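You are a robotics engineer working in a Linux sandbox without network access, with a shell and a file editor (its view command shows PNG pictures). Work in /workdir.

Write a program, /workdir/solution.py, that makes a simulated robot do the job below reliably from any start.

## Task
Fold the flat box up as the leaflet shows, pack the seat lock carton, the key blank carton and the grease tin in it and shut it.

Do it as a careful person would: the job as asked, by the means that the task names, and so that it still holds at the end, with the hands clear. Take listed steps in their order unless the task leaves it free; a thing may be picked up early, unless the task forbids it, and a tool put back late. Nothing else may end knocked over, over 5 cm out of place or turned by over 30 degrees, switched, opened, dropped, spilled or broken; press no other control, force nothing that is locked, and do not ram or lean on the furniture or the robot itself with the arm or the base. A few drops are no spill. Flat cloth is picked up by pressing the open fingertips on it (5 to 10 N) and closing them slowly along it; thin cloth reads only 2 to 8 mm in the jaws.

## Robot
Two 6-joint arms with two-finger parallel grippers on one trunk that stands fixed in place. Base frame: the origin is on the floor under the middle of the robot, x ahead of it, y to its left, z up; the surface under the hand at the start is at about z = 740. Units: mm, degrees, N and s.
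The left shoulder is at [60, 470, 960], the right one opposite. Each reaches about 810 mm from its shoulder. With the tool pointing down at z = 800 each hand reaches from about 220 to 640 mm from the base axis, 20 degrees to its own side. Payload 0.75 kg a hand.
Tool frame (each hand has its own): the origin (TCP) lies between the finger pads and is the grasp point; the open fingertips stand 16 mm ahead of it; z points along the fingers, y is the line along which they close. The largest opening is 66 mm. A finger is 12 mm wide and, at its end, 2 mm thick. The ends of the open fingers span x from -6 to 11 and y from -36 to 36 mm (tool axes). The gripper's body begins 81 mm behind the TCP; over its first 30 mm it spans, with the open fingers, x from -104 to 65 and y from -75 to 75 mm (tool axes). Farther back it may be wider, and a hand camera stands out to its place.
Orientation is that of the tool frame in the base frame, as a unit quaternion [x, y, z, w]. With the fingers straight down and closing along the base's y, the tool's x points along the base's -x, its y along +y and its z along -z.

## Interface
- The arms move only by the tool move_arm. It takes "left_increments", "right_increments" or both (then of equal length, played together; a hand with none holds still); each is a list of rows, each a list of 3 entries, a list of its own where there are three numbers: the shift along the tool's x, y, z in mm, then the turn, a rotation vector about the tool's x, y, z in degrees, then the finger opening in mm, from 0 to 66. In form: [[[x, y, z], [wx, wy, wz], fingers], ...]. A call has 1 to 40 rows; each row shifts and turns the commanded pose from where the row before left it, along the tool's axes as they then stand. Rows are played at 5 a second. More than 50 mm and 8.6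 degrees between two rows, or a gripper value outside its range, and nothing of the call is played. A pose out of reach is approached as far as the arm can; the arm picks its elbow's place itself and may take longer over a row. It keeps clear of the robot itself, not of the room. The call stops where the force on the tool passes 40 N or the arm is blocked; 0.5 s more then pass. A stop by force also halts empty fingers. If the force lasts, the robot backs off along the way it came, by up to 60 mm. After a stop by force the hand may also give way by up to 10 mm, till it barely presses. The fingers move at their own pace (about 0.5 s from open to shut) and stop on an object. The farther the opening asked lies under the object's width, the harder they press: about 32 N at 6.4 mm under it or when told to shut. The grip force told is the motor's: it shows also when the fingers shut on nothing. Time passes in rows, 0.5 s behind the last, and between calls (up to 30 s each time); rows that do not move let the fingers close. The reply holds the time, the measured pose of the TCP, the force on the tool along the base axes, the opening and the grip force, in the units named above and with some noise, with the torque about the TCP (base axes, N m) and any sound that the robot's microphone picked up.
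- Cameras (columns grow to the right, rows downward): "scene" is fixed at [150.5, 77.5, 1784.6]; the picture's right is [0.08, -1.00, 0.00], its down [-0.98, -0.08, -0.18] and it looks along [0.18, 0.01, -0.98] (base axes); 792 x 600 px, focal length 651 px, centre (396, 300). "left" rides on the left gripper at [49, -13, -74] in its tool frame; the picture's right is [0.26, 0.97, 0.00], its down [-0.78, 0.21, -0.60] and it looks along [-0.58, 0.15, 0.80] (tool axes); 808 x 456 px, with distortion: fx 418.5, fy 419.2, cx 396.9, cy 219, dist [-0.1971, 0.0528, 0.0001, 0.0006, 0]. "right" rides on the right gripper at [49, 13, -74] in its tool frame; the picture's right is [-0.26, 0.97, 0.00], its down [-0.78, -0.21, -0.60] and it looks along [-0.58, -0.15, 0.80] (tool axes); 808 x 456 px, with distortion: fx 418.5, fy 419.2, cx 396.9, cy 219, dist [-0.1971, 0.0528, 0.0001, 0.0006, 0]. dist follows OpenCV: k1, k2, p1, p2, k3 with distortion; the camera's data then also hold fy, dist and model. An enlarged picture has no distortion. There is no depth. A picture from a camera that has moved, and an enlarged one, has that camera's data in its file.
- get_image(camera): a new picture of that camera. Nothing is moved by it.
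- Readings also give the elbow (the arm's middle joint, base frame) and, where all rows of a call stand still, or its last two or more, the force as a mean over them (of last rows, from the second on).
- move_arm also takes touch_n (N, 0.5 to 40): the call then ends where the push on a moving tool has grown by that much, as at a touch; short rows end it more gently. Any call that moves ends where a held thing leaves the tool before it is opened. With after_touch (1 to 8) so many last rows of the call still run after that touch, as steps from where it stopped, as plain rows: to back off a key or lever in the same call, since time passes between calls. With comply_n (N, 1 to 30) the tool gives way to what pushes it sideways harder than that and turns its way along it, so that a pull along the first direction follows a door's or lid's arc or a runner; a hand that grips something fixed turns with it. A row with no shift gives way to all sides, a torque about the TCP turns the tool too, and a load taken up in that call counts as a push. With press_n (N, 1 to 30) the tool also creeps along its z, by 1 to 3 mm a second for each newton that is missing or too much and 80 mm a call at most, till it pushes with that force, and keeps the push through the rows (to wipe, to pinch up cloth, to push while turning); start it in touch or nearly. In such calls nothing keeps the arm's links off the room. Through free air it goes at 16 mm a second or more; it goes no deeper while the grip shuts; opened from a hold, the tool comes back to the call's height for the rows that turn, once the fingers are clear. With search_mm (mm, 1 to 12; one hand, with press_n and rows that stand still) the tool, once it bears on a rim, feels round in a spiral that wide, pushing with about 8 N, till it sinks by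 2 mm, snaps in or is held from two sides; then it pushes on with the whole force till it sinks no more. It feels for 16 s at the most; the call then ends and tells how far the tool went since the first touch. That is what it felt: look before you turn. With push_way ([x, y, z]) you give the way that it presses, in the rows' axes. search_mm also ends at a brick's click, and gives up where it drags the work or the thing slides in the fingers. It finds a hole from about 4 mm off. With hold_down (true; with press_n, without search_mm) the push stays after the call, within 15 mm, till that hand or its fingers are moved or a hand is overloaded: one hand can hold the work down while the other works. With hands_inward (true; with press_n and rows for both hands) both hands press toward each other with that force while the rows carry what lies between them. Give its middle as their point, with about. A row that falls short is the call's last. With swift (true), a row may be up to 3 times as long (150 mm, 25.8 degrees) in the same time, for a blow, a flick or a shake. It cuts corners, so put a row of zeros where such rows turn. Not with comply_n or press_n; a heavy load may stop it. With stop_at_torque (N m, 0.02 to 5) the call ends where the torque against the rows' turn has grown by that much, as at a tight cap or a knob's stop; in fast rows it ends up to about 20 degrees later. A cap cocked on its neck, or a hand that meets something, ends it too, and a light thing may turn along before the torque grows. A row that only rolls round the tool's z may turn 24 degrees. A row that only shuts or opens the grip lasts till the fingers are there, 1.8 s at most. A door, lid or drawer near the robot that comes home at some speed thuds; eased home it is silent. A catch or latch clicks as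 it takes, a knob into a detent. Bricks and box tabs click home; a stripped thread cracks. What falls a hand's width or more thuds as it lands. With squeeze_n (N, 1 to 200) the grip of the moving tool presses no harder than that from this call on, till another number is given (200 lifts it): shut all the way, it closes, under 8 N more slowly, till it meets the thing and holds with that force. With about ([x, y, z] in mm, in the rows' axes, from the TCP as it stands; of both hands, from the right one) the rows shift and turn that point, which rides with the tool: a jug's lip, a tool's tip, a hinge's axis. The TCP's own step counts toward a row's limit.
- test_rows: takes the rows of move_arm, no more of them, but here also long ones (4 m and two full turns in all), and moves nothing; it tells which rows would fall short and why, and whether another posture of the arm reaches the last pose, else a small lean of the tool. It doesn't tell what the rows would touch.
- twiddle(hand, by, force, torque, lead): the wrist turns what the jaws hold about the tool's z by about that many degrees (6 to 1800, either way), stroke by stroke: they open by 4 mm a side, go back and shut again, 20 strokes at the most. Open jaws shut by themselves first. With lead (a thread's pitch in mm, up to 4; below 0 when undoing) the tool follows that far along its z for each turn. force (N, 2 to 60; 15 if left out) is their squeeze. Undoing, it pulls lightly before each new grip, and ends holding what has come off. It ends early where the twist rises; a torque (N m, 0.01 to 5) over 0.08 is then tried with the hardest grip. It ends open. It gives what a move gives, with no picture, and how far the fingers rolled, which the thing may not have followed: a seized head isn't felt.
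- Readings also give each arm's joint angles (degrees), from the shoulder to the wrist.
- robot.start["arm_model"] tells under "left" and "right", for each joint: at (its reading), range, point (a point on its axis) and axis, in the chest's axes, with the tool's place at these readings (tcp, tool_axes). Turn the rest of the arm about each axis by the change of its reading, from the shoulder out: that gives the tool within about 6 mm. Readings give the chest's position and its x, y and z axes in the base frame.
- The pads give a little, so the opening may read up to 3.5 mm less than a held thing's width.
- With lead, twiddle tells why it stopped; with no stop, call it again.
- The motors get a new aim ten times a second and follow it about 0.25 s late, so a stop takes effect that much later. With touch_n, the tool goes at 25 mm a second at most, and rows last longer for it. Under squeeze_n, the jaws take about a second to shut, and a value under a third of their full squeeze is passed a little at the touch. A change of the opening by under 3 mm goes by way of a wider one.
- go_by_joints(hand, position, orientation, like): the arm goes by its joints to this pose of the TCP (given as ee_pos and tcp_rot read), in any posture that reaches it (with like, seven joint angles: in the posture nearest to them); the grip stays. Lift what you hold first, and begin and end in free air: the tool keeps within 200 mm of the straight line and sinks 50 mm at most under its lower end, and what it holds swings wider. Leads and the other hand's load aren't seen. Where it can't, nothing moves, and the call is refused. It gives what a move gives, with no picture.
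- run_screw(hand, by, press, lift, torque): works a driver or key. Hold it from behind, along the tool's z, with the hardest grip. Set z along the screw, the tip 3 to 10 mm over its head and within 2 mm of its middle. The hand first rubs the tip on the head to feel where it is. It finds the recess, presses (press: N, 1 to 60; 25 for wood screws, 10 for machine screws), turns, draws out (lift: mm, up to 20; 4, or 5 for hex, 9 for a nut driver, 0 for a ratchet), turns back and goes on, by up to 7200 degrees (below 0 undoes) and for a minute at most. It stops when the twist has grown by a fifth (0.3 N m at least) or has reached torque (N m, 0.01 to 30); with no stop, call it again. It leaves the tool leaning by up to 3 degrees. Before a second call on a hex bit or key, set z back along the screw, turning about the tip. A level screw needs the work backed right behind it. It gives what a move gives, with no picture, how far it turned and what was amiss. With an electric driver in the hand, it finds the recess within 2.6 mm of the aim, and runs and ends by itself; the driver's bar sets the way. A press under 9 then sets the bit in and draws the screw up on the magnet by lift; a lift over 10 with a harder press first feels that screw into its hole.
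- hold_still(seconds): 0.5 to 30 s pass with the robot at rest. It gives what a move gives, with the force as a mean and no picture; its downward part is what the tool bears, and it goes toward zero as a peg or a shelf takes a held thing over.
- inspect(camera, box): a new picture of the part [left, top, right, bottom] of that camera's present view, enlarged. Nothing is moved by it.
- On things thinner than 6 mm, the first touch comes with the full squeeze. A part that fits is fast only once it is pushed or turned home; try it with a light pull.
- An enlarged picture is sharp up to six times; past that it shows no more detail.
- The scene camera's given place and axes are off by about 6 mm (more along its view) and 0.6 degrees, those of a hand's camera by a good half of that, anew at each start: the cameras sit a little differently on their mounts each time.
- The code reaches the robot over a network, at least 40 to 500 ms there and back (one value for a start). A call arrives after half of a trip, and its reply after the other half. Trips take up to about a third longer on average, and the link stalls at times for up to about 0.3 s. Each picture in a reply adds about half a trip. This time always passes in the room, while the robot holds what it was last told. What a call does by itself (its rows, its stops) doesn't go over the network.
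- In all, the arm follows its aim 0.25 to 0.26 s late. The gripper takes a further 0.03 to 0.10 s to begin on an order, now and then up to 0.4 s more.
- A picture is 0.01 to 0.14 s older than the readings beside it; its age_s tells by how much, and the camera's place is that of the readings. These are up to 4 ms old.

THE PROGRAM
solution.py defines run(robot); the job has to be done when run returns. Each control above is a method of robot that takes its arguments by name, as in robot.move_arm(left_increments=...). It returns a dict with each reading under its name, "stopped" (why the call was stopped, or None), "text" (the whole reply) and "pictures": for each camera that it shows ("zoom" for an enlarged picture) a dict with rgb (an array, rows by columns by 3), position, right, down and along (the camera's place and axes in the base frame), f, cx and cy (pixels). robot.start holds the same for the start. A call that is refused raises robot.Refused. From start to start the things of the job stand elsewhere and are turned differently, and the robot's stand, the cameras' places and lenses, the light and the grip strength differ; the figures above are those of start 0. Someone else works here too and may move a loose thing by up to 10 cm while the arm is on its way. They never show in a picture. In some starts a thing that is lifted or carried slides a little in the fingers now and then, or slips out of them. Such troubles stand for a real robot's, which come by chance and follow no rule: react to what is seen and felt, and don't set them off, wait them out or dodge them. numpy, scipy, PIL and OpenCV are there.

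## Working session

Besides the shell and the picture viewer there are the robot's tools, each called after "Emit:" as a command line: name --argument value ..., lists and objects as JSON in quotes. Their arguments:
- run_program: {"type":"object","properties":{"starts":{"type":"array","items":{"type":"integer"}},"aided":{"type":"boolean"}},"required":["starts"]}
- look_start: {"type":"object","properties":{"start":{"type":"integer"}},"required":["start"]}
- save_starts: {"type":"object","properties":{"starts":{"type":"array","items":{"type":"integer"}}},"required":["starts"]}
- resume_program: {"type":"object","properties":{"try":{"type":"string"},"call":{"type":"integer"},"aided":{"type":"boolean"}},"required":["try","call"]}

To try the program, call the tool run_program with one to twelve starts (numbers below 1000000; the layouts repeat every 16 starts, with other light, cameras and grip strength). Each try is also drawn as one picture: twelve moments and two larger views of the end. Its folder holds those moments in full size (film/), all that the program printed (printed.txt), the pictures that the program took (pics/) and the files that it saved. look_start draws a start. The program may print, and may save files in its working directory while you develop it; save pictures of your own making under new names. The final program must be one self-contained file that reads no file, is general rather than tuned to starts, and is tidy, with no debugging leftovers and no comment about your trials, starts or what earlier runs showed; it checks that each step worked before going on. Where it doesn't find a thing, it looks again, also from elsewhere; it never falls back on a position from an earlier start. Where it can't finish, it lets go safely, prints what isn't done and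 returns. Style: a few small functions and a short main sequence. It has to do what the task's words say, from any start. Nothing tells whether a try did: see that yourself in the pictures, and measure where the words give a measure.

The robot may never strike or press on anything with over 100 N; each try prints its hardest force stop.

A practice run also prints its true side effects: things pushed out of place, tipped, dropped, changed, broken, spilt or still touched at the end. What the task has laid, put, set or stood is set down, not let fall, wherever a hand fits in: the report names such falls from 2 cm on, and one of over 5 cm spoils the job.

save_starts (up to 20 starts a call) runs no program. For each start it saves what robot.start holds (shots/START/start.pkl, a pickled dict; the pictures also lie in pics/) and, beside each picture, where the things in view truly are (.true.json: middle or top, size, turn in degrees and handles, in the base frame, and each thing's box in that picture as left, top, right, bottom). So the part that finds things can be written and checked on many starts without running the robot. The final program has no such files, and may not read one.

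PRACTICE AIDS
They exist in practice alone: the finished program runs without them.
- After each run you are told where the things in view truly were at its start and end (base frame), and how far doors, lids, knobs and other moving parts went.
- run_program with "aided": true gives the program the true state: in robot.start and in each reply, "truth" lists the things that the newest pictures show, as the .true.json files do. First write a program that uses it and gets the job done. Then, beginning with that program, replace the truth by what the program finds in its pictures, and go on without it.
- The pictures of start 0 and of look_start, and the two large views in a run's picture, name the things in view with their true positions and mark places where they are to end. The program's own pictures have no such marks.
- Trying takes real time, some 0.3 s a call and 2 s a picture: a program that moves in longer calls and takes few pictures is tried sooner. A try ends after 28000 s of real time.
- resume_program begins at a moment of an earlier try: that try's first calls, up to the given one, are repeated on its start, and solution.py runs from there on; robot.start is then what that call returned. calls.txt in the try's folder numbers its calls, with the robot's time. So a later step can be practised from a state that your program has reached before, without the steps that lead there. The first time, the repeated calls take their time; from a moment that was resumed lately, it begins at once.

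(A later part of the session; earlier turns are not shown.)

Emit:
run_program --starts '[207,209,139,126]' --aided true

```text
start 207: the program ran to its end; ended at 291 s after 201 calls; force stops 0; side effects: none; picture: runs/086_start207/film.png
truly, at the start (base frame, mm): flat box middle [404.0, 43.0, 741.0], turned 9.0 degrees; seat lock carton middle [365.0, -289.0, 751.0], turned -85.0 degrees; flat box inside top [404.0, 44.0, 743.0], turned 9.0 degrees; key blank carton middle [642.0, -293.0, 749.0], turned 166.0 degrees; grease tin middle [339.0, 400.0, 750.0], turned 98.0 degrees; flat box back wall middle [391.0, 135.0, 741.0], turned to -0.0 degrees (shut 90.0, open 0.0); flat box lid middle [377.0, 221.0, 741.0], turned to -0.0 degrees (shut 90.0, open 0.0); flat box left back ear middle [287.0, 118.0, 741.0], turned to 0.0 degrees (shut 90.0, open 0.0); flat box right back ear middle [494.0, 150.0, 741.0], turned to 0.0 degrees (shut 90.0, open 0.0); flat box left lid wing middle [283.0, 210.0, 741.0], turned to 0.0 degrees (shut 90.0, open 0.0); flat box right lid wing middle [470.0, 238.0, 741.0], turned to 0.0 degrees (shut 90.0, open 0.0); flat box left side middle [300.0, 27.0, 741.0], turned to 0.0 degrees (shut 90.0, open 0.0); flat box right side middle [508.0, 59.0, 741.0], turned to -0.0 degrees (shut 90.0, open 0.0); flat box lid flap middle [365.0, 303.0, 741.0], turned to 0.0 degrees (shut 90.0, open 0.0); flat box front wall middle [418.0, -49.0, 741.0], turned to -0.0 degrees (shut 90.0, open 0.0); flat box inner wall middle [426.0, -102.0, 741.0], turned to 0.0 degrees (shut 90.0, open 0.0)
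truly, at the end (base frame, mm): flat box middle [404.0, 43.0, 741.0], turned 9.0 degrees; seat lock carton middle [363.0, -289.0, 751.0], turned -84.0 degrees; flat box inside top [404.0, 44.0, 743.0], turned 9.0 degrees; key blank carton middle [644.0, -292.0, 749.0], turned 172.0 degrees; grease tin middle [338.0, 401.0, 750.0], turned 98.0 degrees; flat box lid flap middle [365.0, 303.0, 741.0], turned to 0.0 degrees (shut 90.0, open 0.0); flat box lid middle [377.0, 221.0, 741.0], turned to -0.0 degrees (shut 90.0, open 0.0); flat box left lid wing middle [283.0, 210.0, 741.0], turned to 0.0 degrees (shut 90.0, open 0.0); flat box right lid wing middle [470.0, 238.0, 741.0], turned to 0.0 degrees (shut 90.0, open 0.0); flat box back wall middle [391.0, 135.0, 741.0], turned to -0.0 degrees (shut 90.0, open 0.0); flat box left back ear middle [287.0, 118.0, 741.0], turned to 0.0 degrees (shut 90.0, open 0.0); flat box right back ear middle [494.0, 150.0, 741.0], turned to 0.0 degrees (shut 90.0, open 0.0); flat box left side middle [300.0, 27.0, 741.0], turned to 0.0 degrees (shut 90.0, open 0.0); flat box right side middle [508.0, 59.0, 741.0], turned to -0.0 degrees (shut 90.0, open 0.0)
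truly, parts that move: flat box back wall turns from 90 (shut) to 0 (open) degrees: -0 at the start, -0 to -0 on the way, -0 at the end; flat box lid turns from 90 (shut) to 0 (open) degrees: -0 at the start, -0 to -0 on the way, -0 at the end; flat box left back ear turns from 90 (shut) to 0 (open) degrees: 0 at the start, 0 to 0 on the way, 0 at the end; flat box right back ear turns from 90 (shut) to 0 (open) degrees: 0 at the start, 0 to 0 on the way, 0 at the end; flat box left lid wing turns from 90 (shut) to 0 (open) degrees: 0 at the start, 0 to 0 on the way, 0 at the end; flat box right lid wing turns from 90 (shut) to 0 (open) degrees: 0 at the start, 0 to 0 on the way, 0 at the end; flat box left side turns from 90 (shut) to 0 (open) degrees: 0 at the start, 0 to 0 on the way, 0 at the end; flat box right side turns from 90 (shut) to 0 (open) degrees: -0 at the start, -0 to -0 on the way, -0 at the end
seat lock carton 0:0(w42) 0:0(w42) 14:14(w42) -14:14(w42) 30:30(w42) -30:30(w42)
key blank carton 0:0(w33) 0:0(w33) 14:14(w33) -14:14(w33) 30:30(w33) -30:32(w33)
grease tin 0:0(w42) 0:0(w42) 8:8(w42) -8:8(w42)
BRIEF 201 cpu25 290.7  | None

start 209: the program ran to its end; ended at 336 s after 201 calls; force stops 0; side effects: none; picture: runs/086_start209/film.png
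truly, at the start (base frame, mm): flat box middle [426.0, -125.0, 741.0], turned 18.0 degrees; seat lock carton middle [430.0, -390.0, 751.0], turned 62.0 degrees; flat box inside top [425.0, -124.0, 743.0], turned 18.0 degrees; key blank carton middle [536.0, -360.0, 749.0], turned 70.0 degrees; grease tin middle [473.0, 241.0, 750.0], turned -93.0 degrees; flat box left lid wing middle [280.0, 21.0, 741.0], turned to 0.0 degrees (shut 90.0, open 0.0); flat box lid middle [371.0, 46.0, 741.0], turned to -0.0 degrees (shut 90.0, open 0.0); flat box left back ear middle [298.0, -69.0, 741.0], turned to 0.0 degrees (shut 90.0, open 0.0); flat box lid flap middle [346.0, 125.0, 741.0], turned to 0.0 degrees (shut 90.0, open 0.0); flat box back wall middle [398.0, -37.0, 741.0], turned to -0.0 degrees (shut 90.0, open 0.0); flat box right lid wing middle [461.0, 78.0, 741.0], turned to 0.0 degrees (shut 90.0, open 0.0); flat box left side middle [326.0, -157.0, 741.0], turned to 0.0 degrees (shut 90.0, open 0.0); flat box inner wall middle [470.0, -265.0, 741.0], turned to 0.0 degrees (shut 90.0, open 0.0); flat box right back ear middle [498.0, -6.0, 741.0], turned to 0.0 degrees (shut 90.0, open 0.0); flat box left front ear middle [354.0, -248.0, 741.0], turned to -0.0 degrees (shut 90.0, open 0.0); flat box wall top middle [462.0, -239.0, 741.0], turned to -0.0 degrees (shut 90.0, open 0.0)
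truly, at the end (base frame, mm): flat box middle [426.0, -125.0, 741.0], turned 18.0 degrees; seat lock carton middle [426.0, -389.0, 751.0], turned 64.0 degrees; flat box inside top [425.0, -124.0, 743.0], turned 18.0 degrees; key blank carton middle [535.0, -360.0, 749.0], turned 73.0 degrees; grease tin middle [469.0, 240.0, 750.0], turned -93.0 degrees; flat box right lid wing middle [461.0, 78.0, 741.0], turned to 0.0 degrees (shut 90.0, open 0.0); flat box lid flap middle [346.0, 125.0, 741.0], turned to 0.0 degrees (shut 90.0, open 0.0); flat box lid middle [371.0, 46.0, 741.0], turned to -0.0 degrees (shut 90.0, open 0.0); flat box right back ear middle [498.0, -6.0, 741.0], turned to 0.0 degrees (shut 90.0, open 0.0); flat box back wall middle [398.0, -37.0, 741.0], turned to -0.0 degrees (shut 90.0, open 0.0); flat box left lid wing middle [280.0, 21.0, 741.0], turned to 0.0 degrees (shut 90.0, open 0.0); flat box right side middle [526.0, -94.0, 741.0], turned to -0.0 degrees (shut 90.0, open 0.0); flat box left back ear middle [298.0, -69.0, 741.0], turned to 0.0 degrees (shut 90.0, open 0.0); flat box left side middle [326.0, -157.0, 741.0], turned to 0.0 degrees (shut 90.0, open 0.0); flat box right front ear middle [555.0, -184.0, 741.0], turned to -0.0 degrees (shut 90.0, open 0.0)
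truly, parts that move: flat box left lid wing turns from 90 (shut) to 0 (open) degrees: 0 at the start, 0 to 0 on the way, 0 at the end; flat box lid turns from 90 (shut) to 0 (open) degrees: -0 at the start, -0 to -0 on the way, -0 at the end; flat box left back ear turns from 90 (shut) to 0 (open) degrees: 0 at the start, 0 to 0 on the way, 0 at the end; flat box lid flap turns from 90 (shut) to 0 (open) degrees: 0 at the start, 0 to 0 on the way, 0 at the end; flat box back wall turns from 90 (shut) to 0 (open) degrees: -0 at the start, -0 to -0 on the way, -0 at the end; flat box right lid wing turns from 90 (shut) to 0 (open) degrees: 0 at the start, 0 to 0 on the way, 0 at the end; flat box left side turns from 90 (shut) to 0 (open) degrees: 0 at the start, 0 to 0 on the way, 0 at the end; flat box inner wall turns from 90 (shut) to 0 (open) degrees: 0 at the start, 0 to 0 on the way, 0 at the end
seat lock carton 0:0(w42) 0:0(w41) 14:14(w42) -14:14(w42) 30:30(w42) -30:30(w42)
key blank carton 0:0(w33) 0:0(w33) 14:14(w33) -14:14(w33) 30:30(w33) -30:32(w33)
grease tin 0:0(w42) 0:0(w42) 8:8(w42) -8:8(w42)
BRIEF 201 cpu24 335.5  | None

start 139: the program ran to its end; ended at 334 s after 215 calls; force stops 0; side effects: none; picture: runs/086_start139/film.png
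truly, at the start (base frame, mm): flat box middle [363.0, -42.0, 741.0], turned -4.0 degrees; seat lock carton middle [333.0, -263.0, 751.0], turned 119.0 degrees; flat box inside top [363.0, -40.0, 743.0], turned -4.0 degrees; key blank carton middle [495.0, -399.0, 749.0], turned 104.0 degrees; grease tin middle [576.0, 225.0, 750.0], turned -76.0 degrees; flat box back wall middle [370.0, 50.0, 741.0], turned to -0.0 degrees (shut 90.0, open 0.0); flat box left back ear middle [265.0, 57.0, 741.0], turned to 0.0 degrees (shut 90.0, open 0.0); flat box lid middle [376.0, 138.0, 741.0], turned to -0.0 degrees (shut 90.0, open 0.0); flat box left lid wing middle [282.0, 147.0, 741.0], turned to 0.0 degrees (shut 90.0, open 0.0); flat box left side middle [258.0, -34.0, 741.0], turned to -0.0 degrees (shut 90.0, open 0.0); flat box right back ear middle [474.0, 42.0, 741.0], turned to 0.0 degrees (shut 90.0, open 0.0); flat box right lid wing middle [471.0, 134.0, 741.0], turned to 0.0 degrees (shut 90.0, open 0.0); flat box right side middle [468.0, -50.0, 741.0], turned to -0.0 degrees (shut 90.0, open 0.0); flat box lid flap middle [382.0, 220.0, 741.0], turned to 0.0 degrees (shut 90.0, open 0.0); flat box front wall middle [356.0, -135.0, 741.0], turned to -0.0 degrees (shut 90.0, open 0.0); flat box left front ear middle [252.0, -129.0, 741.0], turned to -0.0 degrees (shut 90.0, open 0.0)
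truly, at the end (base frame, mm): flat box middle [363.0, -42.0, 741.0], turned -4.0 degrees; seat lock carton middle [328.0, -267.0, 751.0], turned 122.0 degrees; flat box inside top [363.0, -40.0, 743.0], turned -4.0 degrees; key blank carton middle [491.0, -401.0, 749.0], turned 102.0 degrees; grease tin middle [567.0, 229.0, 750.0], turned -75.0 degrees; flat box right lid wing middle [471.0, 134.0, 741.0], turned to 0.0 degrees (shut 90.0, open 0.0); flat box lid flap middle [382.0, 220.0, 741.0], turned to 0.0 degrees (shut 90.0, open 0.0); flat box right back ear middle [474.0, 42.0, 741.0], turned to 0.0 degrees (shut 90.0, open 0.0); flat box lid middle [376.0, 138.0, 741.0], turned to -0.0 degrees (shut 90.0, open 0.0); flat box back wall middle [370.0, 50.0, 741.0], turned to -0.0 degrees (shut 90.0, open 0.0); box leaflet middle [694.0, -47.0, 873.0], turned -88.0 degrees; flat box right side middle [468.0, -50.0, 741.0], turned to -0.0 degrees (shut 90.0, open 0.0); flat box inner wall middle [353.0, -188.0, 741.0], turned to 0.0 degrees (shut 90.0, open 0.0); flat box left lid wing middle [282.0, 147.0, 741.0], turned to 0.0 degrees (shut 90.0, open 0.0); flat box wall top middle [355.0, -161.0, 741.0], turned to -0.0 degrees (shut 90.0, open 0.0); flat box left front ear middle [252.0, -129.0, 741.0], turned to -0.0 degrees (shut 90.0, open 0.0)
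truly, parts that move: flat box back wall turns from 90 (shut) to 0 (open) degrees: -0 at the start, -0 to -0 on the way, -0 at the end; flat box left back ear turns from 90 (shut) to 0 (open) degrees: 0 at the start, 0 to 0 on the way, 0 at the end; flat box lid turns from 90 (shut) to 0 (open) degrees: -0 at the start, -0 to -0 on the way, -0 at the end; flat box left lid wing turns from 90 (shut) to 0 (open) degrees: 0 at the start, 0 to 0 on the way, 0 at the end; flat box left side turns from 90 (shut) to 0 (open) degrees: -0 at the start, -0 to -0 on the way, -0 at the end; flat box right back ear turns from 90 (shut) to 0 (open) degrees: 0 at the start, 0 to 0 on the way, 0 at the end; flat box right lid wing turns from 90 (shut) to 0 (open) degrees: 0 at the start, 0 to 0 on the way, 0 at the end; flat box right side turns from 90 (shut) to 0 (open) degrees: -0 at the start, -0 to -0 on the way, -0 at the end
seat lock carton 0:0(w42) 0:0(w42) 14:14(w42) -14:14(w42) 30:30(w42) -30:30(w42)
key blank carton 0:0(w33) 0:0(w33) 14:14(w33) -14:14(w33) 30:30(w33) -30:30(w33)
grease tin 0:0(w42) 0:0(w42) 8:10(w41) -8:8(w42)
BRIEF 215 cpu24 333.5  | None

start 126: the program ran to its end; ended at 277 s after 201 calls; force stops 0; side effects: none; picture: runs/086_start126/film.png
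truly, at the start (base frame, mm): flat box middle [391.0, 48.0, 741.0], turned 150.0 degrees; seat lock carton middle [327.0, -332.0, 751.0], turned -78.0 degrees; flat box inside top [390.0, 47.0, 743.0], turned 150.0 degrees; key blank carton middle [519.0, -115.0, 749.0], turned -72.0 degrees; grease tin middle [518.0, 287.0, 750.0], turned -100.0 degrees; flat box left lid wing middle [380.0, -158.0, 741.0], turned to 0.0 degrees (shut 90.0, open 0.0); flat box right side middle [300.0, 101.0, 741.0], turned to 0.0 degrees (shut 90.0, open 0.0); flat box right front ear middle [348.0, 183.0, 741.0], turned to -0.0 degrees (shut 90.0, open 0.0); flat box left back ear middle [434.0, -84.0, 741.0], turned to 0.0 degrees (shut 90.0, open 0.0); flat box front wall middle [437.0, 128.0, 741.0], turned to -0.0 degrees (shut 90.0, open 0.0); flat box right back ear middle [253.0, 22.0, 741.0], turned to 0.0 degrees (shut 90.0, open 0.0); flat box wall top middle [451.0, 151.0, 741.0], turned to -0.0 degrees (shut 90.0, open 0.0); flat box lid flap middle [257.0, -179.0, 741.0], turned to 0.0 degrees (shut 90.0, open 0.0); flat box lid middle [299.0, -107.0, 741.0], turned to -0.0 degrees (shut 90.0, open 0.0); flat box inner wall middle [464.0, 174.0, 741.0], turned to 0.0 degrees (shut 90.0, open 0.0); flat box back wall middle [344.0, -32.0, 741.0], turned to -0.0 degrees (shut 90.0, open 0.0)
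truly, at the end (base frame, mm): flat box middle [391.0, 48.0, 741.0], turned 150.0 degrees; seat lock carton middle [322.0, -333.0, 751.0], turned -78.0 degrees; flat box inside top [390.0, 47.0, 743.0], turned 150.0 degrees; key blank carton middle [518.0, -115.0, 749.0], turned -70.0 degrees; grease tin middle [510.0, 288.0, 750.0], turned -98.0 degrees; flat box inner wall middle [464.0, 174.0, 741.0], turned to 0.0 degrees (shut 90.0, open 0.0); flat box wall top middle [451.0, 151.0, 741.0], turned to -0.0 degrees (shut 90.0, open 0.0); flat box front wall middle [437.0, 128.0, 741.0], turned to -0.0 degrees (shut 90.0, open 0.0); flat box right front ear middle [348.0, 183.0, 741.0], turned to -0.0 degrees (shut 90.0, open 0.0); flat box left front ear middle [529.0, 77.0, 741.0], turned to -0.0 degrees (shut 90.0, open 0.0); flat box right side middle [300.0, 101.0, 741.0], turned to 0.0 degrees (shut 90.0, open 0.0); flat box left side middle [481.0, -5.0, 741.0], turned to -0.0 degrees (shut 90.0, open 0.0); box leaflet middle [719.0, -7.0, 873.0], turned -89.0 degrees; flat box back wall middle [344.0, -32.0, 741.0], turned to -0.0 degrees (shut 90.0, open 0.0); flat box right back ear middle [253.0, 22.0, 741.0], turned to 0.0 degrees (shut 90.0, open 0.0); flat box left back ear middle [434.0, -84.0, 741.0], turned to 0.0 degrees (shut 90.0, open 0.0)
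truly, parts that move: flat box left lid wing turns from 90 (shut) to 0 (open) degrees: 0 at the start, 0 to 0 on the way, 0 at the end; flat box right side turns from 90 (shut) to 0 (open) degrees: 0 at the start, 0 to 0 on the way, 0 at the end; flat box right front ear turns from 90 (shut) to 0 (open) degrees: -0 at the start, -0 to -0 on the way, -0 at the end; flat box left back ear turns from 90 (shut) to 0 (open) degrees: 0 at the start, 0 to 0 on the way, 0 at the end; flat box front wall turns from 90 (shut) to 0 (open) degrees: -0 at the start, -0 to -0 on the way, -0 at the end; flat box right back ear turns from 90 (shut) to 0 (open) degrees: 0 at the start, 0 to 0 on the way, 0 at the end; flat box wall top turns from 90 (shut) to 0 (open) degrees: -0 at the start, -0 to -0 on the way, -0 at the end; flat box lid flap turns from 90 (shut) to 0 (open) degrees: 0 at the start, 0 to 0 on the way, 0 at the end
seat lock carton 0:0(w41) 0:0(w41) 14:14(w41) -14:14(w41) 30:30(w41) -30:32(w41)
key blank carton 0:0(w33) 0:2(w33) 14:14(w33) -14:14(w33) 30:30(w33) -30:32(w33)
grease tin 0:0(w43) 0:2(w42) 8:10(w40) -8:8(w42)
BRIEF 201 cpu25 276.8  | None
```

```bash
cd /workdir; cp -r src src_087; ./build final; python3 -c "import solution"; awk 'length>120' solution.py; wc solution.py; cp solution.py final_087.py
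```

```text
 1684 10596 82452 solution.py
```

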